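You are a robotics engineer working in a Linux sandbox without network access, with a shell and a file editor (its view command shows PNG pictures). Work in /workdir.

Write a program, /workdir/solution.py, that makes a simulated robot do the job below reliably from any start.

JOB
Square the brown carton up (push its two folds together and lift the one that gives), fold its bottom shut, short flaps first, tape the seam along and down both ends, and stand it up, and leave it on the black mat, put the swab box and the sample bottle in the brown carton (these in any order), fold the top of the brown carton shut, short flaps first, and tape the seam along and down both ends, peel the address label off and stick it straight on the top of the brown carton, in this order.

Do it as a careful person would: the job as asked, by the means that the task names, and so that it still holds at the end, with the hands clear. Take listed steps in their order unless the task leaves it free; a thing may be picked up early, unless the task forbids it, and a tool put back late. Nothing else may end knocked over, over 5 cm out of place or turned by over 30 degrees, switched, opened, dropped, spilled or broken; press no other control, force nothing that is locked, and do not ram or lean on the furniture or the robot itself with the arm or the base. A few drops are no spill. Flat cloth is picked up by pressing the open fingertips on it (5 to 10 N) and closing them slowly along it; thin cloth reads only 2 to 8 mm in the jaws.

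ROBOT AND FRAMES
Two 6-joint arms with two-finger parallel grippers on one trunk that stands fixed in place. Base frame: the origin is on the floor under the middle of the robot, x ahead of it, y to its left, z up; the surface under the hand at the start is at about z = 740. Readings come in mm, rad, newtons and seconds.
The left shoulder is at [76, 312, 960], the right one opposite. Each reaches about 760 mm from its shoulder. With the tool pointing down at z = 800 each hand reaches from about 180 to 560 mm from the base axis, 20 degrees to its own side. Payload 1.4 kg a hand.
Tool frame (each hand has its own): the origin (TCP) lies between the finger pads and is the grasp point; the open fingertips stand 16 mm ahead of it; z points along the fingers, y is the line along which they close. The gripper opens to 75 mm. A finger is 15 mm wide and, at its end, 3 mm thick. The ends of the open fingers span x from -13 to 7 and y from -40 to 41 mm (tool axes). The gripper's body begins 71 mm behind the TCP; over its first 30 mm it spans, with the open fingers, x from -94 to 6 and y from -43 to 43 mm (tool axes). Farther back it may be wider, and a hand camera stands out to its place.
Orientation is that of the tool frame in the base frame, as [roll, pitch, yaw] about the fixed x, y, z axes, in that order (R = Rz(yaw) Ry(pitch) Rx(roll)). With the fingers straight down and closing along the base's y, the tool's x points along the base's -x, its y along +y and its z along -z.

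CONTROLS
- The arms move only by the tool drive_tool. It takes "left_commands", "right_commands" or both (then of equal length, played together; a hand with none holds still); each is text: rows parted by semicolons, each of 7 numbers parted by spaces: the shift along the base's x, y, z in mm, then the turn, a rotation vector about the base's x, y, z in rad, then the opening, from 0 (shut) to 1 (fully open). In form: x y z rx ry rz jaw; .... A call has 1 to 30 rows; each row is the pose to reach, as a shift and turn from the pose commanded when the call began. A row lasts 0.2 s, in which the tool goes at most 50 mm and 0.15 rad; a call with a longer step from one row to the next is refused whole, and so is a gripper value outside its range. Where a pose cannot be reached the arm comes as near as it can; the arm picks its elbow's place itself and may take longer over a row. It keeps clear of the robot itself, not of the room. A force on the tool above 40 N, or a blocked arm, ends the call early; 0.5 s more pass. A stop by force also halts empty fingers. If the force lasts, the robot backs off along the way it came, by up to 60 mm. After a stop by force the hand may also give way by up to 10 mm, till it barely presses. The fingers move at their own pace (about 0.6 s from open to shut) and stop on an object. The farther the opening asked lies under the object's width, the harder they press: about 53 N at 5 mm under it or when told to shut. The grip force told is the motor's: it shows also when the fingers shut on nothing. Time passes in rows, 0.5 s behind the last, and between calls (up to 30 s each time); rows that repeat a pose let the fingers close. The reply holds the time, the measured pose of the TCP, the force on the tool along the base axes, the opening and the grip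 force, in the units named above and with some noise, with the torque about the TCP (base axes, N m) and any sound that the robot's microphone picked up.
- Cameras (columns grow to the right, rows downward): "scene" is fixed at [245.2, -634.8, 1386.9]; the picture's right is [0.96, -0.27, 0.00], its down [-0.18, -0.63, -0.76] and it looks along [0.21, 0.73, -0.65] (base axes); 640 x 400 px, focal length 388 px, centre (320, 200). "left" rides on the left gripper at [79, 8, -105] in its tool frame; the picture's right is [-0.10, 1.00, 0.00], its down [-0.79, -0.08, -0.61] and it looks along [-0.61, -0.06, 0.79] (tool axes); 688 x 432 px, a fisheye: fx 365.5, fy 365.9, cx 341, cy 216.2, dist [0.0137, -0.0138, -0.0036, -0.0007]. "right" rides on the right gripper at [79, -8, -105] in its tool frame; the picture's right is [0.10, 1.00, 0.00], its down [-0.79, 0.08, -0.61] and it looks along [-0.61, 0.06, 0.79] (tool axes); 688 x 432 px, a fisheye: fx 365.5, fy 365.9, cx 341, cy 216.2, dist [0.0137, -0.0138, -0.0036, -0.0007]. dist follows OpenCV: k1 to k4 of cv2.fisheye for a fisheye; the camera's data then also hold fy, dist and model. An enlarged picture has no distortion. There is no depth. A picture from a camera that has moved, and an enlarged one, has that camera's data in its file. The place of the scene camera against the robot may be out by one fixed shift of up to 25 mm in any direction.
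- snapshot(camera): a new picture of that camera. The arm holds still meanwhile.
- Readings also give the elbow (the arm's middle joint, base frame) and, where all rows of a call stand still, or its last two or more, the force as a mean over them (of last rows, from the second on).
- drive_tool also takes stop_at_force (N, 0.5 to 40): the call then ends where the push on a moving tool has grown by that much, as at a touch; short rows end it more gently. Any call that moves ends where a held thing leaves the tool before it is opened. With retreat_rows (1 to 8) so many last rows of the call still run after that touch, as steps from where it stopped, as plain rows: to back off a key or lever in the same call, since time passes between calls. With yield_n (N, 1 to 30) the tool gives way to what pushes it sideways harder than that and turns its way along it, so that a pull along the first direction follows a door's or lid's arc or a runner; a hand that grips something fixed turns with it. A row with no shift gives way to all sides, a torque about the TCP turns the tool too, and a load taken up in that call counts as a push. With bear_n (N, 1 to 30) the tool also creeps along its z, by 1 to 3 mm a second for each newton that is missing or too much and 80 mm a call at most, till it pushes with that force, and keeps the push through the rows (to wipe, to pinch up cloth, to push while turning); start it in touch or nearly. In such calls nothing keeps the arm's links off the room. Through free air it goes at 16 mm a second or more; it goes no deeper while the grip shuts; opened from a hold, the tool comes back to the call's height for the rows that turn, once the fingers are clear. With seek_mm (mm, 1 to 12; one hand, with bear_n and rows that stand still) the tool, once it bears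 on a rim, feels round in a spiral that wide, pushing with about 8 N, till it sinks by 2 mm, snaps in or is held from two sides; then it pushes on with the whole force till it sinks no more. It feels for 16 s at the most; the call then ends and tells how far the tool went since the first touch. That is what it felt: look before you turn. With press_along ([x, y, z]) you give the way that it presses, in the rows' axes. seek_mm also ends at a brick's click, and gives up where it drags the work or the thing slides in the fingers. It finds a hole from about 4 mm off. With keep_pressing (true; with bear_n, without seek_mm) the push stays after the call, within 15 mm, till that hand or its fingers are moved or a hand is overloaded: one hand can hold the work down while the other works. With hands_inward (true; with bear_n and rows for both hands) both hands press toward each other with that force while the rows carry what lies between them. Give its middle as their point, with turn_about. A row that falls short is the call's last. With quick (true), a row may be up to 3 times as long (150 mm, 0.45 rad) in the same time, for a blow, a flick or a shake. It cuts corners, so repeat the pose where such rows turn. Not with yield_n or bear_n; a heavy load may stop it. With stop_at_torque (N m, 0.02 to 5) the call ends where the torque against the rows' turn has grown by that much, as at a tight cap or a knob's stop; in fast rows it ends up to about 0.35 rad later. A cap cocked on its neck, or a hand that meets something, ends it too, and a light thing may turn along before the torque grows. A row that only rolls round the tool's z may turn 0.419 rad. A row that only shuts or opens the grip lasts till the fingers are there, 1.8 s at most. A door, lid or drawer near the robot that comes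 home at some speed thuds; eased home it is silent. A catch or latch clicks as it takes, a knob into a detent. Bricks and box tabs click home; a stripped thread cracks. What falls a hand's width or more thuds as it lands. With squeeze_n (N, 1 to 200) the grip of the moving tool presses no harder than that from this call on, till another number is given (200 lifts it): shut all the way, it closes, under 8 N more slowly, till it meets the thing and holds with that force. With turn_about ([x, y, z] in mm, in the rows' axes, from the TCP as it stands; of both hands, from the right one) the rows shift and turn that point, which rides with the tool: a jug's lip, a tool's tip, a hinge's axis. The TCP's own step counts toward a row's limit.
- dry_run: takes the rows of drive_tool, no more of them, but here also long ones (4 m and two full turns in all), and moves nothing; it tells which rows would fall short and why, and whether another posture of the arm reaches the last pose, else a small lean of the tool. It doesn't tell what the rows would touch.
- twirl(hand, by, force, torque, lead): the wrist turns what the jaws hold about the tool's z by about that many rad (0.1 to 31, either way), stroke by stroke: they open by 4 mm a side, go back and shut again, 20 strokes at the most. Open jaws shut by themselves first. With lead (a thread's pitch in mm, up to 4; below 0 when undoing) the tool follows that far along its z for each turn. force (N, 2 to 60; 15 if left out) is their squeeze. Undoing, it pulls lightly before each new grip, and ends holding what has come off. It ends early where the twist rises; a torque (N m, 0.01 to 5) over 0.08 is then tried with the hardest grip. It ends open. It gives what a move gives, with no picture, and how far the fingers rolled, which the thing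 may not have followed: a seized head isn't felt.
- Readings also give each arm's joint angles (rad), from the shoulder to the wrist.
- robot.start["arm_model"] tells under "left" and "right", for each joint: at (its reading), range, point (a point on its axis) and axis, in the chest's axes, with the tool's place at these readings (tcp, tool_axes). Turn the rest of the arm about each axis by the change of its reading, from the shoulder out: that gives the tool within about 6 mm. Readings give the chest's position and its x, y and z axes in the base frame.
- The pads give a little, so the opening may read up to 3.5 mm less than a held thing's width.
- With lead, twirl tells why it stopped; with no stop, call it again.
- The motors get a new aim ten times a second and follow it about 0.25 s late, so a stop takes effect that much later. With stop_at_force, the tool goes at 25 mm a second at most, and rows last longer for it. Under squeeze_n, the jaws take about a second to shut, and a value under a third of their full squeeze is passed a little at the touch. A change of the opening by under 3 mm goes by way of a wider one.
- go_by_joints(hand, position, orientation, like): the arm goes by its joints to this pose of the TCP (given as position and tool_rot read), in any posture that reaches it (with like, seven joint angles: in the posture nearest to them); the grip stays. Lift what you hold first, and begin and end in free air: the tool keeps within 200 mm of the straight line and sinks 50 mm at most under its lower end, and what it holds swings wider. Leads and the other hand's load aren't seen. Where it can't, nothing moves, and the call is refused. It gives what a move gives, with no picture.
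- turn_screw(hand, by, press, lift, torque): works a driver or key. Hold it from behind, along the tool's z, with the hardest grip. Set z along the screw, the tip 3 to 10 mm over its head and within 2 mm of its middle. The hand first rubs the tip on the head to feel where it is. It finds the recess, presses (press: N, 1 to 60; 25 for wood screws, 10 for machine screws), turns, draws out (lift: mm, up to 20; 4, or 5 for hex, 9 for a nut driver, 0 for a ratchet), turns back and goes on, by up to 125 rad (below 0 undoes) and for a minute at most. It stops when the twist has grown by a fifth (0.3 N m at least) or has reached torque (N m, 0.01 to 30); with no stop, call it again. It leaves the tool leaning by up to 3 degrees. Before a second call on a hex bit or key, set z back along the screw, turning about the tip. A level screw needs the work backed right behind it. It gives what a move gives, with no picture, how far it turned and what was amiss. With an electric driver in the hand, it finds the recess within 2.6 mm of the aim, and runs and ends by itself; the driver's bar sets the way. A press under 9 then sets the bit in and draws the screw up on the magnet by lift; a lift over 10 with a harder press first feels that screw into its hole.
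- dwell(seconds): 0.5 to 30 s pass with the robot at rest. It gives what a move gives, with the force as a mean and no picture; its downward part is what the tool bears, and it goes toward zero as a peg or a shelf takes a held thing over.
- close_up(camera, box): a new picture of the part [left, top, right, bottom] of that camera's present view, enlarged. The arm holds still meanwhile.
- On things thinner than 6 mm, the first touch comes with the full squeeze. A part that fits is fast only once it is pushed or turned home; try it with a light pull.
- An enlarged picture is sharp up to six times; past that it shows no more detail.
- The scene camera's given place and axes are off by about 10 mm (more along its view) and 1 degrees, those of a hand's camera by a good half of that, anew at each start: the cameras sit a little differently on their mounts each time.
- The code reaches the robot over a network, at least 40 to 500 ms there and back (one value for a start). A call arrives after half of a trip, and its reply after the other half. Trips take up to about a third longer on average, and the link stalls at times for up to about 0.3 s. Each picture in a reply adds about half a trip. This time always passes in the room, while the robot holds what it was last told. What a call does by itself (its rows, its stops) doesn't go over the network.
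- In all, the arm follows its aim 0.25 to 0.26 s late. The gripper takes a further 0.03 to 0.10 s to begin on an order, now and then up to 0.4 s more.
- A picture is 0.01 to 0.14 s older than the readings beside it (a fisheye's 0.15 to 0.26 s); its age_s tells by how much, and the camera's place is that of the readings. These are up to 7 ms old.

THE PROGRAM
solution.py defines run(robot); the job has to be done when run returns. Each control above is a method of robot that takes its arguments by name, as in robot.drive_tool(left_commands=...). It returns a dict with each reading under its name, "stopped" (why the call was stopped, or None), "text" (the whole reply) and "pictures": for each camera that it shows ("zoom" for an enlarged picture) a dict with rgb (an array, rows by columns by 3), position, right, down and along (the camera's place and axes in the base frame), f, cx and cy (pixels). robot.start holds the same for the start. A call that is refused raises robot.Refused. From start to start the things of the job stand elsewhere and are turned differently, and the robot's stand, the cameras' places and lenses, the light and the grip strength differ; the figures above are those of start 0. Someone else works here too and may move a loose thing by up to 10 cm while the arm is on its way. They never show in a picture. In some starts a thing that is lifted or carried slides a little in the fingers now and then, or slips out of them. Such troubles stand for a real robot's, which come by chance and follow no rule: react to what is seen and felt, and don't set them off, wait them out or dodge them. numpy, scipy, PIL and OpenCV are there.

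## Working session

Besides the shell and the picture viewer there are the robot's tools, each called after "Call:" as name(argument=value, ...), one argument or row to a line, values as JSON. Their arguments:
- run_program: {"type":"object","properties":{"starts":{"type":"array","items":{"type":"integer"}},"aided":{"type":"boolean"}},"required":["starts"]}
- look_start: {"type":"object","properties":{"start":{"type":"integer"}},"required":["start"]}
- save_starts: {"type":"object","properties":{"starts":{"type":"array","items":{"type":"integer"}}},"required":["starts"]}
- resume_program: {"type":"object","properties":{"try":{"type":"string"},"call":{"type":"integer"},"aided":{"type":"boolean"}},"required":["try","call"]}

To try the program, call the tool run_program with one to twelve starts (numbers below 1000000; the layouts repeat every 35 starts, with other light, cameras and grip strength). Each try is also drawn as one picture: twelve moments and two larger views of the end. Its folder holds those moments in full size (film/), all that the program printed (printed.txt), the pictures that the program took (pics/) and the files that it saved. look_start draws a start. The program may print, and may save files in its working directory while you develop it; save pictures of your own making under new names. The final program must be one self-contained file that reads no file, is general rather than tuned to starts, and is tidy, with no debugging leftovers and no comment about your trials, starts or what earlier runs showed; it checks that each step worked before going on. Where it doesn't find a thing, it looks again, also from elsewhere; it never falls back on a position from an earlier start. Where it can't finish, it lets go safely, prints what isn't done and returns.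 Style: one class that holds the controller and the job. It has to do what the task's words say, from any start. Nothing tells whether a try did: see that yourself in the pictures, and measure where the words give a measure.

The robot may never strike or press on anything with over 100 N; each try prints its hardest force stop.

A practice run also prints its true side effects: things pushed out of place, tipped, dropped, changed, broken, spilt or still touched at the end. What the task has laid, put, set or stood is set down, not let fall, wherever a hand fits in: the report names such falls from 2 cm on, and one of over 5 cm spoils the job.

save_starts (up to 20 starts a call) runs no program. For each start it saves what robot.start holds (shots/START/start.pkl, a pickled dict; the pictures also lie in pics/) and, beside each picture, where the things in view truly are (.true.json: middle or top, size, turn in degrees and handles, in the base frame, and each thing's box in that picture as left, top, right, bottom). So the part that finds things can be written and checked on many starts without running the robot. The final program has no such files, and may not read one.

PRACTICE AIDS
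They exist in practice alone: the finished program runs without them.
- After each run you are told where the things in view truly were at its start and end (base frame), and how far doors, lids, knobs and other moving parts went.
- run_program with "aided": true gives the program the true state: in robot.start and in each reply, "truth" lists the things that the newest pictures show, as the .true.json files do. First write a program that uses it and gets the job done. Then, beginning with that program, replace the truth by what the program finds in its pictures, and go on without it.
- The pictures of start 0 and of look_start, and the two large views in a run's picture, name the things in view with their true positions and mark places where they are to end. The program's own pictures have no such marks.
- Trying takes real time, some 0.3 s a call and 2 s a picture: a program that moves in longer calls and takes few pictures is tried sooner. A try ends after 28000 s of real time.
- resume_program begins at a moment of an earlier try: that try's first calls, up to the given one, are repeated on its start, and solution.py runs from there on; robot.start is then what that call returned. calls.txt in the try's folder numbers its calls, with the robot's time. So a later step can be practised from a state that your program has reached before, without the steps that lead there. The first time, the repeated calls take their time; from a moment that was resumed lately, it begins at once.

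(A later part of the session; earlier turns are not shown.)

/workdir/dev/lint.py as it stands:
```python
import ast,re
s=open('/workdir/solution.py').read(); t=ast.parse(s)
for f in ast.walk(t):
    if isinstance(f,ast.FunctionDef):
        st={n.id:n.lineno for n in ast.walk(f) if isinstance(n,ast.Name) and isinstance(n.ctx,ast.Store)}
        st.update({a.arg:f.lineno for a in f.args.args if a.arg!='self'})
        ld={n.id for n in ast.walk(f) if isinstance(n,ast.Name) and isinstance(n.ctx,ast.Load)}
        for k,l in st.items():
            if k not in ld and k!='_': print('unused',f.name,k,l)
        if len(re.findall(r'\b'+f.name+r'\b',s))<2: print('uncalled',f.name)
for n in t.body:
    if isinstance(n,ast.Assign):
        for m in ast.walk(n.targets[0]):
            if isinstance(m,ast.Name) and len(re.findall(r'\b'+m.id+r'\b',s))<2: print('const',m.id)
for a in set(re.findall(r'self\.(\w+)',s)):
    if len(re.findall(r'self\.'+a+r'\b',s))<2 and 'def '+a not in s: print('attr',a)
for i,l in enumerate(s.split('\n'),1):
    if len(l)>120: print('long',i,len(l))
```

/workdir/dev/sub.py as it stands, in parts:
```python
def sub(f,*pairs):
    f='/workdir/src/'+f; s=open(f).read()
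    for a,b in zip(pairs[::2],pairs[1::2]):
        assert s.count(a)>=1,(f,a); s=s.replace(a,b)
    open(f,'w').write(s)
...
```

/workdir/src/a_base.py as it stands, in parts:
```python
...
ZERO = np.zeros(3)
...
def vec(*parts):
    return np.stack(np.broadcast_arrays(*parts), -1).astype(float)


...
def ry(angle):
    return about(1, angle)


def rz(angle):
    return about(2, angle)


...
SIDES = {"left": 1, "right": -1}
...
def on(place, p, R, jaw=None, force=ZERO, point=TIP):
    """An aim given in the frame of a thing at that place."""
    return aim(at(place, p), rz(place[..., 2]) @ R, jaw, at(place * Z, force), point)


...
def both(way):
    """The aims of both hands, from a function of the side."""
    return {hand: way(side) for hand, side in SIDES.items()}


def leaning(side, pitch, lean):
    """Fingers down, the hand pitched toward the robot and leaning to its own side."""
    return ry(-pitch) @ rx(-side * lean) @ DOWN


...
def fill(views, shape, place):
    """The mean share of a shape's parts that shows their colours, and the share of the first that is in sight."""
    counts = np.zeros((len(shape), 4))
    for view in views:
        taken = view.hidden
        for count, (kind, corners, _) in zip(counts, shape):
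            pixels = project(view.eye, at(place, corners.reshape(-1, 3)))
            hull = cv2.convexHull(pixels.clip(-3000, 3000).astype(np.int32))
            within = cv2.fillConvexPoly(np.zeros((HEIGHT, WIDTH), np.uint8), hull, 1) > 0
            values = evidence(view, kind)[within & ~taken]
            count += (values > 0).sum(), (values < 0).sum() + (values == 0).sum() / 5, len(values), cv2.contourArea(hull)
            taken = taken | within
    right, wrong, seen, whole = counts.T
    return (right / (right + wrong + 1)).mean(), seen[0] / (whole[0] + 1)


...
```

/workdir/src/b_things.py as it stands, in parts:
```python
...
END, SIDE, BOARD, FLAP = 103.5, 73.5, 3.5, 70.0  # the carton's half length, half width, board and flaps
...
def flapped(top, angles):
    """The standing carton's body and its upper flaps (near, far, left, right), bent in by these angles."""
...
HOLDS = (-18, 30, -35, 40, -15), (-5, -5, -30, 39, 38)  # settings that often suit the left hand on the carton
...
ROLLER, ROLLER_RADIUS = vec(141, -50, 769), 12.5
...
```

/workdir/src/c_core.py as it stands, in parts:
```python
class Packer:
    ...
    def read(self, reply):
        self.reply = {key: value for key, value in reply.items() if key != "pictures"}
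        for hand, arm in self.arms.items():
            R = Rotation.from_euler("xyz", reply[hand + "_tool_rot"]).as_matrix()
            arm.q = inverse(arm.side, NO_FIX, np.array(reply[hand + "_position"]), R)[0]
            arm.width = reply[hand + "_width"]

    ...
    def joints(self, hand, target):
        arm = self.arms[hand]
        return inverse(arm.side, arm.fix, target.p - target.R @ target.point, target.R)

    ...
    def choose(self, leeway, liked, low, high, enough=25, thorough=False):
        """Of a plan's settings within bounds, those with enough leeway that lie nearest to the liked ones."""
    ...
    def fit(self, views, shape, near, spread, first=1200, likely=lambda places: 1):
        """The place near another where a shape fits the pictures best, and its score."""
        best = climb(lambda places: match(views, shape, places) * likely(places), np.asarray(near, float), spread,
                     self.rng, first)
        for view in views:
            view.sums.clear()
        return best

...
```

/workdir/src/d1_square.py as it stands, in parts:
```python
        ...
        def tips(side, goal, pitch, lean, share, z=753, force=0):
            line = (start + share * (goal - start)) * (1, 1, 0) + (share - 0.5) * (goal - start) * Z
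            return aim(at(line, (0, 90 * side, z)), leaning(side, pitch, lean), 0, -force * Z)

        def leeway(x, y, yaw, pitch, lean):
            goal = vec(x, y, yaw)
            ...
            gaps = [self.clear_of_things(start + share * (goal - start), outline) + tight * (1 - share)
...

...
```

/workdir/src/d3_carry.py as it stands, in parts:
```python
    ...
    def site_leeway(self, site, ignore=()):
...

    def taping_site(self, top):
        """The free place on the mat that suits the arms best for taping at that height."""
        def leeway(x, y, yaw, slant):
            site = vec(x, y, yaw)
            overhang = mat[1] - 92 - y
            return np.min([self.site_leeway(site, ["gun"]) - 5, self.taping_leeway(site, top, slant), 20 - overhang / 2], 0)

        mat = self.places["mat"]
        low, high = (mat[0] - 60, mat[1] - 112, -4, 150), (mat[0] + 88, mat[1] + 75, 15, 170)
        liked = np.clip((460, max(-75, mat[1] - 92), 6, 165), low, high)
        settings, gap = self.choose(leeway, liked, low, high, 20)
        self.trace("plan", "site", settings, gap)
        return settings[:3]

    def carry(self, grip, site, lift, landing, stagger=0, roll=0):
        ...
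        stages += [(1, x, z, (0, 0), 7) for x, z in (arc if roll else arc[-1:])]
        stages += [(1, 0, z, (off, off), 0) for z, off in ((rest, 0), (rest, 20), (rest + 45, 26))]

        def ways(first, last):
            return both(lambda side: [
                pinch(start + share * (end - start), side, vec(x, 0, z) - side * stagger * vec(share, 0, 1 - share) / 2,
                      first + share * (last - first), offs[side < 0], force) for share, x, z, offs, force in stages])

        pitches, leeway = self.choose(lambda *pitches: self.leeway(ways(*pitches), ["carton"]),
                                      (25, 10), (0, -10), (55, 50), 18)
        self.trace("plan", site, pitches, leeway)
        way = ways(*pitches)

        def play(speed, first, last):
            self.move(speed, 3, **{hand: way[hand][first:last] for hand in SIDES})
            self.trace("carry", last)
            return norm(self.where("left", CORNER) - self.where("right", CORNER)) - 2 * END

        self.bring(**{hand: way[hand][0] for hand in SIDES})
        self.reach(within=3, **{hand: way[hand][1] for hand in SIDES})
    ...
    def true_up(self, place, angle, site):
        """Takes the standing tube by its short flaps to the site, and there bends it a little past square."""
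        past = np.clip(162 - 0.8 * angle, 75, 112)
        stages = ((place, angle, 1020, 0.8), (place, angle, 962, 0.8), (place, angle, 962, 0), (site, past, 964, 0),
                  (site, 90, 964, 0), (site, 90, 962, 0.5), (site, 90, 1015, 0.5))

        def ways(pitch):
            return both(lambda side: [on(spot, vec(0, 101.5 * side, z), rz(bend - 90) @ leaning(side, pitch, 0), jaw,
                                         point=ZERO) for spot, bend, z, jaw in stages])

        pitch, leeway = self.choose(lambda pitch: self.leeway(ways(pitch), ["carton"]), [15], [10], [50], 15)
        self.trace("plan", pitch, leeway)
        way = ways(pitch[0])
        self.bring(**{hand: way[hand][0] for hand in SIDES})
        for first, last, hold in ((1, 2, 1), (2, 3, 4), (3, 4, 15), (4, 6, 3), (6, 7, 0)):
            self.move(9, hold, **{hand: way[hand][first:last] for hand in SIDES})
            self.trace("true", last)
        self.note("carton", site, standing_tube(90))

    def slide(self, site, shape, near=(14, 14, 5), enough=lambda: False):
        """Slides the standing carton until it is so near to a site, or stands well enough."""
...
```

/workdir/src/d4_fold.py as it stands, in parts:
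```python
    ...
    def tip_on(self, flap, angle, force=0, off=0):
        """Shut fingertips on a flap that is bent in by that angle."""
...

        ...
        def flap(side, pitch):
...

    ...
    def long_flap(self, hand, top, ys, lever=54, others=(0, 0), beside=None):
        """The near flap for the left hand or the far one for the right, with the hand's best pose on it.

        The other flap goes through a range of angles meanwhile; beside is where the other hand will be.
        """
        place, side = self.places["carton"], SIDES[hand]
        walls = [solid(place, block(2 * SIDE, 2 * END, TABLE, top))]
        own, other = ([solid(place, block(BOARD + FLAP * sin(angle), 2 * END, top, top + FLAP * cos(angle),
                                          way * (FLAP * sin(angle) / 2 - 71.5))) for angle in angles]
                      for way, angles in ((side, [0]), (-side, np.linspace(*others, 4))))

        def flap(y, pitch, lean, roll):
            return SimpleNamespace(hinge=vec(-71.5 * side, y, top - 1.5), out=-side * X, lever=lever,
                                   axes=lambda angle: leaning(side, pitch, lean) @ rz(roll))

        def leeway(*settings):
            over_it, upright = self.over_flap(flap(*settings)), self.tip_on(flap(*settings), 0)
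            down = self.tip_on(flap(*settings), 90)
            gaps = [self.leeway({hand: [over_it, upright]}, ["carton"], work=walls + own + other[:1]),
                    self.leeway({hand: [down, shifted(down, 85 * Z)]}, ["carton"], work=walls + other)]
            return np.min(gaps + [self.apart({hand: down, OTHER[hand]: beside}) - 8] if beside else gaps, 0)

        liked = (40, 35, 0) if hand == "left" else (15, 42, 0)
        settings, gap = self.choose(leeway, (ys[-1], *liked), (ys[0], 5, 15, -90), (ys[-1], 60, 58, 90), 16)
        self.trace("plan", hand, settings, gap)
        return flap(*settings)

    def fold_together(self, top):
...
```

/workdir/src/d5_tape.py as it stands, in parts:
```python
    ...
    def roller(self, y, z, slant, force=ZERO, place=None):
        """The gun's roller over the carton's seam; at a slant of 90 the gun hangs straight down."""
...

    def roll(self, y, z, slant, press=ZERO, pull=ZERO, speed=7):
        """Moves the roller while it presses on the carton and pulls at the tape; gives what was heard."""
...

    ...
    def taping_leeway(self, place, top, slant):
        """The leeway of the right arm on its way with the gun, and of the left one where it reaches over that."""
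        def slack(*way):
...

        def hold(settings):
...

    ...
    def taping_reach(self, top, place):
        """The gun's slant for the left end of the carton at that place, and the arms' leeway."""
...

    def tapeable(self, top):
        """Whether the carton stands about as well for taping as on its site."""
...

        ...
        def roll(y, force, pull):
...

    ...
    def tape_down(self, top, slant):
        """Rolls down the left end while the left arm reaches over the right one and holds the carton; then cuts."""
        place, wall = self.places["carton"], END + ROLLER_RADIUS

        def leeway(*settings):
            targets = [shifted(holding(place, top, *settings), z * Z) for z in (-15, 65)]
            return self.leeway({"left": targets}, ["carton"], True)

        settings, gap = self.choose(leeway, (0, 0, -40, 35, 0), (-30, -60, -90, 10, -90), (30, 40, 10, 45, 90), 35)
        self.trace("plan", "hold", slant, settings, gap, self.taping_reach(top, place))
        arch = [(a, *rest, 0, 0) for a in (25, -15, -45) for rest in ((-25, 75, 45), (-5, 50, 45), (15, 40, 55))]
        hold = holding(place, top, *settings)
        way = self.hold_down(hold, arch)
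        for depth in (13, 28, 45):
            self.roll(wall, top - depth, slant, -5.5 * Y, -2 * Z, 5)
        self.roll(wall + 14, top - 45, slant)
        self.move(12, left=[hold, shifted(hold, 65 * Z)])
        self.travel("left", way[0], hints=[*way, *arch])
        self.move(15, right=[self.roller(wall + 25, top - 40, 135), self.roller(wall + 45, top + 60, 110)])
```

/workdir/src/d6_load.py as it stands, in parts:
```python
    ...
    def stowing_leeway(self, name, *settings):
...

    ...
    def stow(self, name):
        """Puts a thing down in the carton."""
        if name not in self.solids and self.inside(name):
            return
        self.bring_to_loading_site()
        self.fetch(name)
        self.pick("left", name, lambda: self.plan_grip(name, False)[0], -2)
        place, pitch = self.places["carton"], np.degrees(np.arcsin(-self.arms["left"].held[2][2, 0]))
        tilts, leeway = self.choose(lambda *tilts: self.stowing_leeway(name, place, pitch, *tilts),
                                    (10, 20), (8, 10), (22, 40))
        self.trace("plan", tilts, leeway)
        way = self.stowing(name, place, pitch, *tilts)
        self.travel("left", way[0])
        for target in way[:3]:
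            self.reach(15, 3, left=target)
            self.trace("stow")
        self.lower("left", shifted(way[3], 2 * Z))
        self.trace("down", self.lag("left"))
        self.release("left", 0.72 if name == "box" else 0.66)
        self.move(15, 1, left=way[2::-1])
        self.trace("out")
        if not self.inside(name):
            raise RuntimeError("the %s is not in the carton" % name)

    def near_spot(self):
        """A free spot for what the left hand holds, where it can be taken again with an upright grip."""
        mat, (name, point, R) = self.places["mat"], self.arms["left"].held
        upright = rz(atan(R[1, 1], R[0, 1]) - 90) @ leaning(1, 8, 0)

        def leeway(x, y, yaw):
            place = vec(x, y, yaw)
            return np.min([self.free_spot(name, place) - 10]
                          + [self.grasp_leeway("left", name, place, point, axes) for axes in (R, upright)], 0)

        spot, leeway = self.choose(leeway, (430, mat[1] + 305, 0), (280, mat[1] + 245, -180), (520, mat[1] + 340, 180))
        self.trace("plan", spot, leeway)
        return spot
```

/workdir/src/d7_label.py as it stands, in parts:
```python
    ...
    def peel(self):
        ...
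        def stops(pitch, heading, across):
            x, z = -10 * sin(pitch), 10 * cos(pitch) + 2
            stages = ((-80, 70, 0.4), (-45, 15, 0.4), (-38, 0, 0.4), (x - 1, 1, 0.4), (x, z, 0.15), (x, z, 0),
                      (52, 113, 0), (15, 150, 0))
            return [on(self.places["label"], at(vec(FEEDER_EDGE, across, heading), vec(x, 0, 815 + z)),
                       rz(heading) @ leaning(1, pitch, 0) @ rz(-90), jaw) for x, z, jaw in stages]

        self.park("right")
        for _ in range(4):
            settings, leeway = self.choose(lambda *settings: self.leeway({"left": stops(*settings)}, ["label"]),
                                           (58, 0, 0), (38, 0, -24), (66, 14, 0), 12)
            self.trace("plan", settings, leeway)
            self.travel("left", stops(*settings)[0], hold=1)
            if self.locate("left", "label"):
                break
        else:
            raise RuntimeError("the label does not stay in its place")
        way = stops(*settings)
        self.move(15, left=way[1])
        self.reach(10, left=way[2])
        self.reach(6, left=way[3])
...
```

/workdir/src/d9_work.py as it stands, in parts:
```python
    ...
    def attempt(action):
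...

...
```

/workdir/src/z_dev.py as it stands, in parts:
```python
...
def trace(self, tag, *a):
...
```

```bash
cd /workdir; awk 'length>120 {print FILENAME": "FNR": "$0}' src/[a-e]*_*.py | grep -v "self.trace" | cut -c1-220
```

```text
src/a_base.py: 360:             count += (values > 0).sum(), (values < 0).sum() + (values == 0).sum() / 5, len(values), cv2.contourArea(hull)
src/b_things.py: 72:     """The TCP and the tool's axes in the gun's frame, the gun being turned about the jaws and shifted along the fingers."""
src/c_core.py: 350:         parts = [[(x, side * (arm.width / 2 + out), z) for z, ends, thick in sections for x in ends for out in (0, thick)]
src/d1_square.py: 77:             ways = both(lambda side: [tips(side, goal, pitch, lean, share, z) for share in (0, 1.1) for z in (753, 790)])
src/d2_pick.py: 16:                 place = self.fit([view], shape, before, (far, far, turn if far == spread else turn / 8), 2000, likely)[0]
src/d3_carry.py: 30:             return np.min([self.site_leeway(site, ["gun"]) - 5, self.taping_leeway(site, top, slant), 20 - overhang / 2], 0)
src/d3_carry.py: 49:         arc = [(-roll * behind, rest + roll * above - 2) for behind, above in ((1, 0.53), (0.62, 0.46), (0.29, 0.29), (0, 0))]
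src/d3_carry.py: 50:         stages = [(0, 0, z, offs, 0) for z, offs in ((low + 45, (16, 36)), (low, (11, 23)), (low, (11, 0)), (low, (0, 0)))]
src/d3_carry.py: 51:         stages += [(share, -roll * share, z, (0, 0), 7) for share, z in ((0, low), (0.3, (low + lift) / 2), (0.8, lift), (1, lift))]
src/d4_fold.py: 13:         """Bends a flap inward under each hand's tips, in step or the left one leading; gives the angles they came to."""
src/d4_fold.py: 24:             pushes = {hand: self.tip_on(flaps[hand], angle - less, force) for hand, less, force in zip(flaps, behind, forces)}
src/d4_fold.py: 152:                 return self.slide(self.sites[top], flapped(top, (52, 52, 90, 90)), (7, 8, 3), lambda: self.tapeable(top))
src/d5_tape.py: 7:         return on(self.places["carton"] if place is None else place, vec(0, y, z), axes @ R, None, force, (ROLLER - point) @ R)
src/d5_tape.py: 68:             return np.min([self.joints("right", self.roller(y, top + z, tilt, place=place))[1] for y, z, tilt in way], 0)
src/d5_tape.py: 76:         return np.min([5 * slack((-END - 45, -50, 62), (-END - 12, -56, 62), (END + 22, 18, 140), (END + 57, 60, 110)) + 5,
src/d5_tape.py: 127:             return self.roll(y, level, np.interp(y, (45 - END, END - 42, END - 12), (62, 120, 130)), -force * Z, pull * Y)
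src/d6_load.py: 8:             return [on(place, vec(x, 1.2 * pitch, z + 0.1 * low), ry(-tilt) @ rz(-90) @ leaning(1, pitch, 0), point=ZERO)
src/d9_work.py: 83:                 if all([self.attempt(lambda: action(hand)) for action in (self.withdraw, self.put_away) for hand in SIDES]):
```

```bash
cd /workdir; cat > /tmp/e.py <<'E'
exec(open('/workdir/dev/sub.py').read())
sub('a_base.py','''    counts = np.zeros((len(shape), 4))
    for view in views:
        taken = view.hidden
        for count, (kind, corners, _) in zip(counts, shape):''','''    counts = np.zeros((len(shape), 4))
    for view in views:
        taken = view.hidden
        for part, (kind, corners, _) in enumerate(shape):''',
'''            count += (values > 0).sum(), (values < 0).sum() + (values == 0).sum() / 5, len(values), cv2.contourArea(hull)
''','''            counts[part] += ((values > 0).sum(), (values < 0).sum() + (values == 0).sum() / 5, len(values),
                             cv2.contourArea(hull))
''')
sub('b_things.py','''"""The TCP and the tool's axes in the gun's frame, the gun being turned about the jaws and shifted along the fingers."""''',
'''"""The TCP and the tool's axes in the gun's frame, the gun being turned in the jaws and shifted along them."""''')
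sub('c_core.py','''        parts = [[(x, side * (arm.width / 2 + out), z) for z, ends, thick in sections for x in ends for out in (0, thick)]
''','''        parts = [[(x, side * (arm.width / 2 + out), z)
                  for z, ends, thick in sections for x in ends for out in (0, thick)]
''')
sub('d1_square.py','''            ways = both(lambda side: [tips(side, goal, pitch, lean, share, z) for share in (0, 1.1) for z in (753, 790)])
''','''            ways = both(lambda side: [tips(side, goal, pitch, lean, share, z)
                                      for share in (0, 1.1) for z in (753, 790)])
''')
sub('d2_pick.py','''                place = self.fit([view], shape, before, (far, far, turn if far == spread else turn / 8), 2000, likely)[0]
''','''                around = far, far, turn if far == spread else turn / 8
                place = self.fit([view], shape, before, around, 2000, likely)[0]
''')
sub('d3_carry.py','''            return np.min([self.site_leeway(site, ["gun"]) - 5, self.taping_leeway(site, top, slant), 20 - overhang / 2], 0)
''','''            return np.min([self.site_leeway(site, ["gun"]) - 5, self.taping_leeway(site, top, slant),
                           20 - overhang / 2], 0)
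''','''        settings, gap = self.choose(leeway, liked, low, high, 20)
        self.trace("plan", "site", settings, gap)
        return settings[:3]
''','''        return self.choose(leeway, liked, low, high, 20)[0][:3]
''','''        arc = [(-roll * behind, rest + roll * above - 2) for behind, above in ((1, 0.53), (0.62, 0.46), (0.29, 0.29), (0, 0))]
        stages = [(0, 0, z, offs, 0) for z, offs in ((low + 45, (16, 36)), (low, (11, 23)), (low, (11, 0)), (low, (0, 0)))]
        stages += [(share, -roll * share, z, (0, 0), 7) for share, z in ((0, low), (0.3, (low + lift) / 2), (0.8, lift), (1, lift))]
''','''        arc = [(-roll * behind, rest + roll * above - 2)
               for behind, above in ((1, 0.53), (0.62, 0.46), (0.29, 0.29), (0, 0))]
        stages = [(0, 0, z, offs, 0)
                  for z, offs in ((low + 45, (16, 36)), (low, (11, 23)), (low, (11, 0)), (low, (0, 0)))]
        stages += [(share, -roll * share, z, (0, 0), 7)
                   for share, z in ((0, low), (0.3, (low + lift) / 2), (0.8, lift), (1, lift))]
''','''        pitches, leeway = self.choose(lambda *pitches: self.leeway(ways(*pitches), ["carton"]),
                                      (25, 10), (0, -10), (55, 50), 18)
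        self.trace("plan", site, pitches, leeway)
''','''        pitches = self.choose(lambda *pitches: self.leeway(ways(*pitches), ["carton"]),
                              (25, 10), (0, -10), (55, 50), 18)[0]
        self.trace("plan", site, pitches)
''','''        pitch, leeway = self.choose(lambda pitch: self.leeway(ways(pitch), ["carton"]), [15], [10], [50], 15)
        self.trace("plan", pitch, leeway)
        way = ways(pitch[0])
''','''        way = ways(*self.choose(lambda pitch: self.leeway(ways(pitch), ["carton"]), [15], [10], [50], 15)[0])
''')
sub('d4_fold.py','''"""Bends a flap inward under each hand's tips, in step or the left one leading; gives the angles they came to."""''',
'''"""Bends a flap inward under each hand's tips, in step or the left one leading; gives the angles reached."""''',
'''            pushes = {hand: self.tip_on(flaps[hand], angle - less, force) for hand, less, force in zip(flaps, behind, forces)}
''','''            pushes = {hand: self.tip_on(flaps[hand], angle - less, force)
                      for hand, less, force in zip(flaps, behind, forces)}
''','''                return self.slide(self.sites[top], flapped(top, (52, 52, 90, 90)), (7, 8, 3), lambda: self.tapeable(top))
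''','''                self.slide(self.sites[top], flapped(top, (52, 52, 90, 90)), (7, 8, 3), lambda: self.tapeable(top))
                return
''','''        settings, gap = self.choose(leeway, (ys[-1], *liked), (ys[0], 5, 15, -90), (ys[-1], 60, 58, 90), 16)
        self.trace("plan", hand, settings, gap)
        return flap(*settings)
''','''        return flap(*self.choose(leeway, (ys[-1], *liked), (ys[0], 5, 15, -90), (ys[-1], 60, 58, 90), 16)[0])
''')
sub('d5_tape.py','''        return on(self.places["carton"] if place is None else place, vec(0, y, z), axes @ R, None, force, (ROLLER - point) @ R)
''','''        place = self.places["carton"] if place is None else place
        return on(place, vec(0, y, z), axes @ R, None, force, (ROLLER - point) @ R)
''','''            return np.min([self.joints("right", self.roller(y, top + z, tilt, place=place))[1] for y, z, tilt in way], 0)
''','''            targets = [self.roller(y, top + z, tilt, place=place) for y, z, tilt in way]
            return np.min([self.joints("right", target)[1] for target in targets], 0)
''','''        return np.min([5 * slack((-END - 45, -50, 62), (-END - 12, -56, 62), (END + 22, 18, 140), (END + 57, 60, 110)) + 5,
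                       5 * slack((END + 15, 12, slant), (END + 15, -70, slant), (END + 28, -45, slant)),
                       np.max([hold(settings) for settings in HOLDS], 0)], 0)
''','''        along = slack((-END - 45, -50, 62), (-END - 12, -56, 62), (END + 22, 18, 140), (END + 57, 60, 110))
        down = slack((END + 15, 12, slant), (END + 15, -70, slant), (END + 28, -45, slant))
        return np.min([5 * along + 5, 5 * down, np.max([hold(settings) for settings in HOLDS], 0)], 0)
''','''            return self.roll(y, level, np.interp(y, (45 - END, END - 42, END - 12), (62, 120, 130)), -force * Z, pull * Y)
''','''            slant = np.interp(y, (45 - END, END - 42, END - 12), (62, 120, 130))
            return self.roll(y, level, slant, -force * Z, pull * Y)
''','''        settings, gap = self.choose(leeway, (0, 0, -40, 35, 0), (-30, -60, -90, 10, -90), (30, 40, 10, 45, 90), 35)
        self.trace("plan", "hold", slant, settings, gap, self.taping_reach(top, place))
''','''        settings = self.choose(leeway, (0, 0, -40, 35, 0), (-30, -60, -90, 10, -90), (30, 40, 10, 45, 90), 35)[0]
        self.trace("plan", "hold", slant, settings, self.taping_reach(top, place))
''')
sub('d6_load.py','''            return [on(place, vec(x, 1.2 * pitch, z + 0.1 * low), ry(-tilt) @ rz(-90) @ leaning(1, pitch, 0), point=ZERO)
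                    for x, z, tilt in stages]
''','''            R = rz(-90) @ leaning(1, pitch, 0)
            return [on(place, vec(x, 1.2 * pitch, z + 0.1 * low), ry(-tilt) @ R, point=ZERO) for x, z, tilt in stages]
''','''        tilts, leeway = self.choose(lambda *tilts: self.stowing_leeway(name, place, pitch, *tilts),
                                    (10, 20), (8, 10), (22, 40))
        self.trace("plan", tilts, leeway)
''','''        tilts = self.choose(lambda *tilts: self.stowing_leeway(name, place, pitch, *tilts),
                            (10, 20), (8, 10), (22, 40))[0]
''','''        spot, leeway = self.choose(leeway, (430, mat[1] + 305, 0), (280, mat[1] + 245, -180), (520, mat[1] + 340, 180))
        self.trace("plan", spot, leeway)
        return spot
''','''        return self.choose(leeway, (430, mat[1] + 305, 0), (280, mat[1] + 245, -180), (520, mat[1] + 340, 180))[0]
''')
sub('d7_label.py','''            settings, leeway = self.choose(lambda *settings: self.leeway({"left": stops(*settings)}, ["label"]),
                                           (58, 0, 0), (38, 0, -24), (66, 14, 0), 12)
            self.trace("plan", settings, leeway)
''','''            settings = self.choose(lambda *settings: self.leeway({"left": stops(*settings)}, ["label"]),
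                                   (58, 0, 0), (38, 0, -24), (66, 14, 0), 12)[0]
            self.trace("plan", settings)
''')
sub('d9_work.py','''                if all([self.attempt(lambda: action(hand)) for action in (self.withdraw, self.put_away) for hand in SIDES]):
''','''                if all([self.attempt(lambda: action(hand))
                        for action in (self.withdraw, self.put_away) for hand in SIDES]):
''')
E
python3 /tmp/e.py; ./build final; python3 dev/lint.py; grep -n -i -E "trace|# dev|start [0-9]|trial|layout" solution.py; cp -r src backup/src_0020; cp solution.py backup/final_0020.py
```

```text
2295 solution.py
uncalled run
uncalled __init__
```

Call:
run_program(
  starts=[140,141,142,143,144,145,146,147,148,149,150,151],
)

```text
start 140: the program ran to its end; ended at 1544 s after 625 calls; force stops 0; side effects: none; picture: runs/108_start140/film.png
truly, at the start (base frame, mm): brown carton middle [382.0, -87.0, 744.0], turned -94.0 degrees; black mat top [435.0, -50.0, 742.0], turned -90.0 degrees; swab box middle [465.0, 234.0, 760.0], turned 28.0 degrees; brown carton inside top [338.0, -84.0, 815.0], turned -94.0 degrees; sample bottle middle [322.0, 204.0, 777.0], turned -44.0 degrees; address label middle [591.0, 230.0, 815.0], turned -86.0 degrees; brown carton left bottom flap middle [302.0, -51.0, 750.0], turned to 0.0 degrees (shut 90.0, open 0.0); brown carton front bottom flap middle [296.0, -81.0, 744.0], turned to 0.0 degrees (shut 90.0, open 0.0); brown carton back bottom flap middle [287.0, -221.0, 753.0], turned to 0.0 degrees (shut 90.0, open 0.0); brown carton left wall middle [384.0, -57.0, 750.0], turned to 2.0 degrees (shut 90.0, open 0.0); brown carton right bottom flap middle [289.0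, -251.0, 746.0], turned to -0.0 degrees (shut 90.0, open 0.0); brown carton back wall middle [373.0, -226.0, 753.0], turned to 178.0 degrees (shut 90.0, open 0.0); brown carton right wall middle [372.0, -257.0, 746.0], turned to 2.0 degrees (shut 90.0, open 0.0); label feeder middle [617.0, 232.0, 777.0], turned -86.0 degrees; brown carton left top flap middle [467.0, -62.0, 750.0], turned to 0.0 degrees (shut 90.0, open 0.0); brown carton front top flap middle [469.0, -92.0, 744.0], turned to 0.0 degrees (shut 90.0, open 0.0)
truly, at the end (base frame, mm): brown carton middle [520.0, -84.0, 794.0], turned -86.0 degrees; address label middle [448.0, -97.0, 847.0], turned -175.0 degrees; brown carton right top flap middle [452.0, -157.0, 840.0], turned to 91.3 degrees (shut 90.0, open 0.0); brown carton right wall middle [455.0, -192.0, 794.0], turned to 88.3 degrees (shut 90.0, open 0.0); brown carton back top flap middle [413.0, -95.0, 845.0], turned to 90.4 degrees (shut 90.0, open 0.0); brown carton back wall middle [377.0, -97.0, 794.0], turned to 91.7 degrees (shut 90.0, open 0.0); green tea towel middle [408.0, -526.0, 757.0]; red tape gun middle [510.0, -381.0, 769.0], turned 2.0 degrees; brown carton front top flap middle [484.0, -87.0, 845.0], turned to 90.2 degrees (shut 90.0, open 0.0); brown carton left top flap middle [445.0, -25.0, 841.0], turned to 90.1 degrees (shut 90.0, open 0.0); brown carton left wall middle [442.0, 11.0, 794.0], turned to 88.3 degrees (shut 90.0, open 0.0)
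truly, parts that move: brown carton left bottom flap turns from 90 (shut) to 0 (open) degrees: 0 at the start, 0 to 147.9 on the way, 89.7 at the end; brown carton front bottom flap turns from 90 (shut) to 0 (open) degrees: 0 at the start, 0 to 90.4 on the way, 90 at the end; brown carton back bottom flap turns from 90 (shut) to 0 (open) degrees: 0 at the start, 0 to 90.4 on the way, 90 at the end; brown carton left wall turns from 90 (shut) to 0 (open) degrees: 2 at the start, 2 to 135 on the way, 88.3 at the end; brown carton right bottom flap turns from 90 (shut) to 0 (open) degrees: -0 at the start, -0 to 150.7 on the way, 89.7 at the end; brown carton back wall turns from 90 (shut) to 0 (open) degrees: 178 at the start, 45 to 178 on the way, 91.7 at the end; brown carton right wall turns from 90 (shut) to 0 (open) degrees: 2 at the start, 2 to 135 on the way, 88.3 at the end; brown carton left top flap turns from 90 (shut) to 0 (open) degrees: 0 at the start, -1.5 to 136.4 on the way, 90.1 at the end
Trouble: a move was cut short: stopped in row 1 (left hand): the held thing left the tool; the commanded pose is now the measured one
Trouble: the tape does not stick

start 141: the program ran to its end; ended at 1319 s after 576 calls; force stops 0; side effects: none; picture: runs/108_start141/film.png
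truly, at the start (base frame, mm): brown carton middle [370.0, -5.0, 744.0], turned -90.0 degrees; black mat top [435.0, -50.0, 742.0], turned -90.0 degrees; swab box middle [481.0, 223.0, 760.0], turned -66.0 degrees; brown carton inside top [325.0, -5.0, 815.0], turned -90.0 degrees; sample bottle middle [388.0, 245.0, 777.0], turned 81.0 degrees; address label middle [606.0, 228.0, 815.0], turned -96.0 degrees; brown carton left bottom flap middle [287.0, 25.0, 750.0], turned to 0.0 degrees (shut 90.0, open 0.0); brown carton front bottom flap middle [283.0, -5.0, 744.0], turned to 0.0 degrees (shut 90.0, open 0.0); brown carton back bottom flap middle [283.0, -145.0, 753.0], turned to 0.0 degrees (shut 90.0, open 0.0); brown carton left wall middle [370.0, 25.0, 750.0], turned to 2.0 degrees (shut 90.0, open 0.0); brown carton back wall middle [370.0, -145.0, 753.0], turned to 178.0 degrees (shut 90.0, open 0.0); brown carton right bottom flap middle [287.0, -175.0, 746.0], turned to -0.0 degrees (shut 90.0, open 0.0); brown carton right wall middle [370.0, -175.0, 746.0], turned to 2.0 degrees (shut 90.0, open 0.0); brown carton left top flap middle [452.0, 25.0, 750.0], turned to 0.0 degrees (shut 90.0, open 0.0); brown carton front top flap middle [456.0, -5.0, 744.0], turned to 0.0 degrees (shut 90.0, open 0.0); brown carton back top flap middle [456.0, -145.0, 753.0], turned to 0.0 degrees (shut 90.0, open 0.0)
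truly, at the end (base frame, mm): address label middle [435.0, -79.0, 847.0], turned -178.0 degrees; brown carton right top flap middle [438.0, -142.0, 840.0], turned to 92.4 degrees (shut 90.0, open 0.0); brown carton right wall middle [440.0, -178.0, 794.0], turned to 87.3 degrees (shut 90.0, open 0.0); brown carton back top flap middle [402.0, -80.0, 845.0], turned to 90.3 degrees (shut 90.0, open 0.0); red tape gun middle [469.0, -350.0, 769.0], turned 13.0 degrees; brown carton back wall middle [366.0, -81.0, 794.0], turned to 92.7 degrees (shut 90.0, open 0.0); green tea towel middle [408.0, -526.0, 757.0]; brown carton front top flap middle [474.0, -72.0, 845.0], turned to 90.3 degrees (shut 90.0, open 0.0); brown carton left top flap middle [438.0, -10.0, 841.0], turned to 90.0 degrees (shut 90.0, open 0.0); brown carton left wall middle [435.0, 26.0, 794.0], turned to 87.3 degrees (shut 90.0, open 0.0)
truly, parts that move: brown carton left bottom flap turns from 90 (shut) to 0 (open) degrees: 0 at the start, 0 to 151.7 on the way, 89.7 at the end; brown carton front bottom flap turns from 90 (shut) to 0 (open) degrees: 0 at the start, 0 to 90.4 on the way, 90 at the end; brown carton back bottom flap turns from 90 (shut) to 0 (open) degrees: 0 at the start, 0 to 90.4 on the way, 90 at the end; brown carton left wall turns from 90 (shut) to 0 (open) degrees: 2 at the start, 2 to 135 on the way, 87.3 at the end; brown carton back wall turns from 90 (shut) to 0 (open) degrees: 178 at the start, 45 to 178 on the way, 92.7 at the end; brown carton right bottom flap turns from 90 (shut) to 0 (open) degrees: -0 at the start, -0 to 149.6 on the way, 89.7 at the end; brown carton right wall turns from 90 (shut) to 0 (open) degrees: 2 at the start, 2 to 135 on the way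, 87.3 at the end; brown carton left top flap turns from 90 (shut) to 0 (open) degrees: 0 at the start, -1.1 to 136.5 on the way, 90 at the end
Trouble: the tape does not stick
Trouble: a move was cut short: stopped in row 2 (left hand): the held thing left the tool; the commanded pose is now the measured one

start 142: the program ran to its end; ended at 1086 s after 494 calls; force stops 0; side effects: none; picture: runs/108_start142/film.png
truly, at the start (base frame, mm): brown carton middle [480.0, 70.0, 744.0], turned -90.0 degrees; black mat top [485.0, 0.0, 742.0], turned -90.0 degrees; swab box middle [448.0, 270.0, 760.0], turned -179.0 degrees; brown carton inside top [435.0, 70.0, 815.0], turned -90.0 degrees; sample bottle middle [358.0, 228.0, 777.0], turned -94.0 degrees; address label middle [640.0, 275.0, 815.0], turned -90.0 degrees; brown carton back bottom flap middle [394.0, -70.0, 753.0], turned to 0.0 degrees (shut 90.0, open 0.0); brown carton right bottom flap middle [398.0, -100.0, 746.0], turned to -0.0 degrees (shut 90.0, open 0.0); brown carton left bottom flap middle [398.0, 100.0, 750.0], turned to 0.0 degrees (shut 90.0, open 0.0); brown carton front bottom flap middle [394.0, 70.0, 744.0], turned to 0.0 degrees (shut 90.0, open 0.0); brown carton left wall middle [480.0, 100.0, 750.0], turned to 2.0 degrees (shut 90.0, open 0.0); brown carton back wall middle [480.0, -70.0, 753.0], turned to 178.0 degrees (shut 90.0, open 0.0); brown carton right wall middle [480.0, -100.0, 746.0], turned to 2.0 degrees (shut 90.0, open 0.0); brown carton left top flap middle [562.0, 100.0, 750.0], turned to 0.0 degrees (shut 90.0, open 0.0); brown carton back top flap middle [566.0, -70.0, 753.0], turned to 0.0 degrees (shut 90.0, open 0.0);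 brown carton front top flap middle [566.0, 70.0, 744.0], turned to 0.0 degrees (shut 90.0, open 0.0)
truly, at the end (base frame, mm): brown carton middle [532.0, -64.0, 794.0], turned -85.0 degrees; address label middle [462.0, -74.0, 847.0], turned -174.0 degrees; brown carton right top flap middle [465.0, -139.0, 840.0], turned to 92.6 degrees (shut 90.0, open 0.0); brown carton right wall middle [469.0, -174.0, 794.0], turned to 87.2 degrees (shut 90.0, open 0.0); brown carton back top flap middle [425.0, -79.0, 845.0], turned to 90.3 degrees (shut 90.0, open 0.0); brown carton back wall middle [390.0, -82.0, 794.0], turned to 92.8 degrees (shut 90.0, open 0.0); green tea towel middle [458.0, -476.0, 757.0]; red tape gun middle [518.0, -296.0, 769.0], turned 11.0 degrees; brown carton front top flap middle [497.0, -67.0, 845.0], turned to 90.3 degrees (shut 90.0, open 0.0); brown carton left top flap middle [457.0, -7.0, 841.0], turned to 90.0 degrees (shut 90.0, open 0.0); brown carton left wall middle [453.0, 29.0, 794.0], turned to 87.2 degrees (shut 90.0, open 0.0)
truly, parts that move: brown carton back bottom flap turns from 90 (shut) to 0 (open) degrees: 0 at the start, 0 to 90.3 on the way, 90 at the end; brown carton right bottom flap turns from 90 (shut) to 0 (open) degrees: -0 at the start, -0 to 151 on the way, 89.7 at the end; brown carton left bottom flap turns from 90 (shut) to 0 (open) degrees: 0 at the start, 0 to 151.9 on the way, 89.7 at the end; brown carton front bottom flap turns from 90 (shut) to 0 (open) degrees: 0 at the start, 0 to 90.4 on the way, 90 at the end; brown carton left wall turns from 90 (shut) to 0 (open) degrees: 2 at the start, 2 to 135 on the way, 87.2 at the end; brown carton back wall turns from 90 (shut) to 0 (open) degrees: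 178 at the start, 45 to 178 on the way, 92.8 at the end; brown carton right wall turns from 90 (shut) to 0 (open) degrees: 2 at the start, 2 to 135 on the way, 87.2 at the end; brown carton left top flap turns from 90 (shut) to 0 (open) degrees: 0 at the start, -1.3 to 136.4 on the way, 90 at the end

start 143: the program ran to its end; ended at 1430 s after 640 calls; force stops 0; side effects: none; picture: runs/108_start143/film.png
truly, at the start (base frame, mm): brown carton middle [380.0, 70.0, 744.0], turned -90.0 degrees; black mat top [385.0, 0.0, 742.0], turned -90.0 degrees; swab box middle [307.0, 259.0, 760.0], turned 50.0 degrees; brown carton inside top [335.0, 70.0, 815.0], turned -90.0 degrees; sample bottle middle [425.0, 329.0, 777.0], turned 29.0 degrees; address label middle [540.0, 275.0, 815.0], turned -90.0 degrees; brown carton back bottom flap middle [294.0, -70.0, 753.0], turned to 0.0 degrees (shut 90.0, open 0.0); brown carton right bottom flap middle [298.0, -100.0, 746.0], turned to -0.0 degrees (shut 90.0, open 0.0); brown carton front bottom flap middle [294.0, 70.0, 744.0], turned to 0.0 degrees (shut 90.0, open 0.0); brown carton back wall middle [380.0, -70.0, 753.0], turned to 178.0 degrees (shut 90.0, open 0.0); brown carton left bottom flap middle [298.0, 100.0, 750.0], turned to 0.0 degrees (shut 90.0, open 0.0); brown carton right wall middle [380.0, -100.0, 746.0], turned to 2.0 degrees (shut 90.0, open 0.0); brown carton left wall middle [380.0, 100.0, 750.0], turned to 2.0 degrees (shut 90.0, open 0.0); brown carton back top flap middle [466.0, -70.0, 753.0], turned to 0.0 degrees (shut 90.0, open 0.0); brown carton right top flap middle [462.0, -100.0, 746.0], turned to -0.0 degrees (shut 90.0, open 0.0); brown carton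 front top flap middle [466.0, 70.0, 744.0], turned to 0.0 degrees (shut 90.0, open 0.0)
truly, at the end (base frame, mm): brown carton middle [505.0, -67.0, 794.0], turned -88.0 degrees; black mat top [385.0, 0.0, 742.0], turned -90.0 degrees; address label middle [434.0, -73.0, 847.0], turned -177.0 degrees; green tea towel middle [358.0, -476.0, 757.0]; red tape gun middle [412.0, -298.0, 769.0], turned 10.0 degrees; brown carton right top flap middle [435.0, -137.0, 841.0], turned to 90.9 degrees (shut 90.0, open 0.0); brown carton right wall middle [437.0, -173.0, 794.0], turned to 88.7 degrees (shut 90.0, open 0.0); brown carton back top flap middle [397.0, -74.0, 845.0], turned to 90.4 degrees (shut 90.0, open 0.0); brown carton back wall middle [362.0, -75.0, 794.0], turned to 91.3 degrees (shut 90.0, open 0.0); brown carton front top flap middle [469.0, -68.0, 845.0], turned to 90.3 degrees (shut 90.0, open 0.0); label feeder middle [566.0, 275.0, 777.0], turned -90.0 degrees; brown carton left wall middle [430.0, 31.0, 794.0], turned to 88.7 degrees (shut 90.0, open 0.0); brown carton left top flap middle [432.0, -5.0, 841.0], turned to 90.2 degrees (shut 90.0, open 0.0); red cloth middle [327.0, -662.0, 757.0]
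truly, parts that move: brown carton back bottom flap turns from 90 (shut) to 0 (open) degrees: 0 at the start, 0 to 90.4 on the way, 90 at the end; brown carton right bottom flap turns from 90 (shut) to 0 (open) degrees: -0 at the start, -0 to 151.3 on the way, 89.7 at the end; brown carton front bottom flap turns from 90 (shut) to 0 (open) degrees: 0 at the start, 0 to 90.5 on the way, 90 at the end; brown carton back wall turns from 90 (shut) to 0 (open) degrees: 178 at the start, 45 to 178 on the way, 91.3 at the end; brown carton left bottom flap turns from 90 (shut) to 0 (open) degrees: 0 at the start, 0 to 152.1 on the way, 89.7 at the end; brown carton right wall turns from 90 (shut) to 0 (open) degrees: 2 at the start, 2 to 135 on the way, 88.7 at the end; brown carton left wall turns from 90 (shut) to 0 (open) degrees: 2 at the start, 2 to 135 on the way, 88.7 at the end; brown carton back top flap turns from 90 (shut) to 0 (open) degrees: 0 at the start, -1 to 90.5 on the way, 90.4 at the end
Trouble: the carton does not stay open

start 144: the program ran to its end; ended at 1119 s after 515 calls; force stops 0; side effects: none; picture: runs/108_start144/film.png
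truly, at the start (base frame, mm): brown carton middle [435.0, -67.0, 744.0], turned -32.0 degrees; black mat top [435.0, -50.0, 742.0], turned -90.0 degrees; swab box middle [457.0, 215.0, 760.0], turned 145.0 degrees; brown carton inside top [412.0, -105.0, 815.0], turned -32.0 degrees; sample bottle middle [325.0, 238.0, 777.0], turned 128.0 degrees; address label middle [610.0, 200.0, 815.0], turned -69.0 degrees; brown carton left bottom flap middle [366.0, -121.0, 750.0], turned to 0.0 degrees (shut 90.0, open 0.0); brown carton front bottom flap middle [390.0, -140.0, 744.0], turned to 0.0 degrees (shut 90.0, open 0.0); brown carton left wall middle [410.0, -51.0, 750.0], turned to 2.0 degrees (shut 90.0, open 0.0); brown carton left top flap middle [453.0, 19.0, 750.0], turned to 0.0 degrees (shut 90.0, open 0.0); brown carton front top flap middle [481.0, 7.0, 744.0], turned to 0.0 degrees (shut 90.0, open 0.0); brown carton back bottom flap middle [509.0, -214.0, 753.0], turned to 0.0 degrees (shut 90.0, open 0.0); brown carton back wall middle [554.0, -140.0, 753.0], turned to 178.0 degrees (shut 90.0, open 0.0); red tape gun middle [458.0, -343.0, 769.0], turned 10.0 degrees; brown carton back top flap middle [600.0, -67.0, 753.0], turned to 0.0 degrees (shut 90.0, open 0.0)
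truly, at the end (base frame, mm): brown carton middle [510.0, -51.0, 794.0], turned -87.0 degrees; address label middle [439.0, -61.0, 847.0], turned -176.0 degrees; brown carton right top flap middle [441.0, -125.0, 841.0], turned to 90.6 degrees (shut 90.0, open 0.0); red tape gun middle [450.0, -348.0, 769.0], turned 13.0 degrees; brown carton right wall middle [445.0, -160.0, 794.0], turned to 87.4 degrees (shut 90.0, open 0.0); brown carton back top flap middle [403.0, -63.0, 845.0], turned to 90.3 degrees (shut 90.0, open 0.0); green tea towel middle [408.0, -526.0, 757.0]; brown carton back wall middle [367.0, -66.0, 794.0], turned to 92.6 degrees (shut 90.0, open 0.0); brown carton front top flap middle [475.0, -53.0, 845.0], turned to 90.3 degrees (shut 90.0, open 0.0); brown carton left wall middle [433.0, 43.0, 794.0], turned to 87.4 degrees (shut 90.0, open 0.0); brown carton left top flap middle [436.0, 8.0, 841.0], turned to 90.0 degrees (shut 90.0, open 0.0)
truly, parts that move: brown carton left bottom flap turns from 90 (shut) to 0 (open) degrees: 0 at the start, 0 to 148.5 on the way, 89.7 at the end; brown carton front bottom flap turns from 90 (shut) to 0 (open) degrees: 0 at the start, 0 to 90.4 on the way, 90 at the end; brown carton left wall turns from 90 (shut) to 0 (open) degrees: 2 at the start, 2 to 135 on the way, 87.4 at the end; brown carton left top flap turns from 90 (shut) to 0 (open) degrees: 0 at the start, 0 to 136.3 on the way, 90 at the end; brown carton front top flap turns from 90 (shut) to 0 (open) degrees: 0 at the start, -0.9 to 90.4 on the way, 90.3 at the end; brown carton back bottom flap turns from 90 (shut) to 0 (open) degrees: 0 at the start, 0 to 90.3 on the way, 90 at the end; brown carton back wall turns from 90 (shut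) to 0 (open) degrees: 178 at the start, 45 to 178 on the way, 92.6 at the end; brown carton back top flap turns from 90 (shut) to 0 (open) degrees: 0 at the start, -0.7 to 90.4 on the way, 90.3 at the end

start 145: the program ran to its end; ended at 1111 s after 517 calls; force stops 0; side effects: none; picture: runs/108_start145/film.png
truly, at the start (base frame, mm): brown carton middle [456.0, -28.0, 744.0], turned -64.0 degrees; black mat top [435.0, -50.0, 742.0], turned -90.0 degrees; swab box middle [492.0, 224.0, 760.0], turned 73.0 degrees; brown carton inside top [416.0, -48.0, 815.0], turned -64.0 degrees; sample bottle middle [385.0, 213.0, 777.0], turned 8.0 degrees; address label middle [581.0, 230.0, 815.0], turned -93.0 degrees; brown carton left bottom flap middle [369.0, -38.0, 750.0], turned to 0.0 degrees (shut 90.0, open 0.0); brown carton front bottom flap middle [378.0, -67.0, 744.0], turned to 0.0 degrees (shut 90.0, open 0.0); brown carton left wall middle [442.0, -2.0, 750.0], turned to 2.0 degrees (shut 90.0, open 0.0); brown carton back bottom flap middle [441.0, -192.0, 753.0], turned to 0.0 degrees (shut 90.0, open 0.0); brown carton back wall middle [518.0, -154.0, 753.0], turned to 178.0 degrees (shut 90.0, open 0.0); brown carton left top flap middle [516.0, 35.0, 750.0], turned to 0.0 degrees (shut 90.0, open 0.0); brown carton front top flap middle [533.0, 10.0, 744.0], turned to 0.0 degrees (shut 90.0, open 0.0); brown carton back top flap middle [595.0, -115.0, 753.0], turned to 0.0 degrees (shut 90.0, open 0.0); red tape gun middle [481.0, -343.0, 769.0], turned 12.0 degrees
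truly, at the end (base frame, mm): brown carton middle [522.0, -65.0, 794.0], turned -87.0 degrees; address label middle [449.0, -72.0, 847.0], turned -177.0 degrees; brown carton right top flap middle [453.0, -137.0, 841.0], turned to 90.7 degrees (shut 90.0, open 0.0); brown carton right wall middle [456.0, -173.0, 794.0], turned to 87.9 degrees (shut 90.0, open 0.0); brown carton back top flap middle [415.0, -75.0, 845.0], turned to 90.3 degrees (shut 90.0, open 0.0); red tape gun middle [478.0, -345.0, 769.0], turned 12.0 degrees; brown carton back wall middle [379.0, -77.0, 794.0], turned to 92.1 degrees (shut 90.0, open 0.0); green tea towel middle [408.0, -526.0, 757.0]; brown carton front top flap middle [487.0, -67.0, 845.0], turned to 90.3 degrees (shut 90.0, open 0.0); brown carton left wall middle [446.0, 31.0, 794.0], turned to 87.9 degrees (shut 90.0, open 0.0); brown carton left top flap middle [449.0, -5.0, 841.0], turned to 90.0 degrees (shut 90.0, open 0.0)
truly, parts that move: brown carton left bottom flap turns from 90 (shut) to 0 (open) degrees: 0 at the start, 0 to 151.7 on the way, 89.7 at the end; brown carton front bottom flap turns from 90 (shut) to 0 (open) degrees: 0 at the start, 0 to 90.4 on the way, 90 at the end; brown carton left wall turns from 90 (shut) to 0 (open) degrees: 2 at the start, 2 to 135 on the way, 87.9 at the end; brown carton back bottom flap turns from 90 (shut) to 0 (open) degrees: 0 at the start, 0 to 90.4 on the way, 90 at the end; brown carton back wall turns from 90 (shut) to 0 (open) degrees: 178 at the start, 45 to 178 on the way, 92.1 at the end; brown carton left top flap turns from 90 (shut) to 0 (open) degrees: 0 at the start, -1.3 to 136.3 on the way, 90 at the end; brown carton front top flap turns from 90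 (shut) to 0 (open) degrees: 0 at the start, -0.1 to 90.4 on the way, 90.3 at the end; brown carton back top flap turns from 90 (shut) to 0 (open) degrees: 0 at the start, 0 to 90.4 on the way, 90.3 at the end

start 146: the program ran to its end; ended at 1224 s after 557 calls; force stops 0; side effects: none; picture: runs/108_start146/film.png
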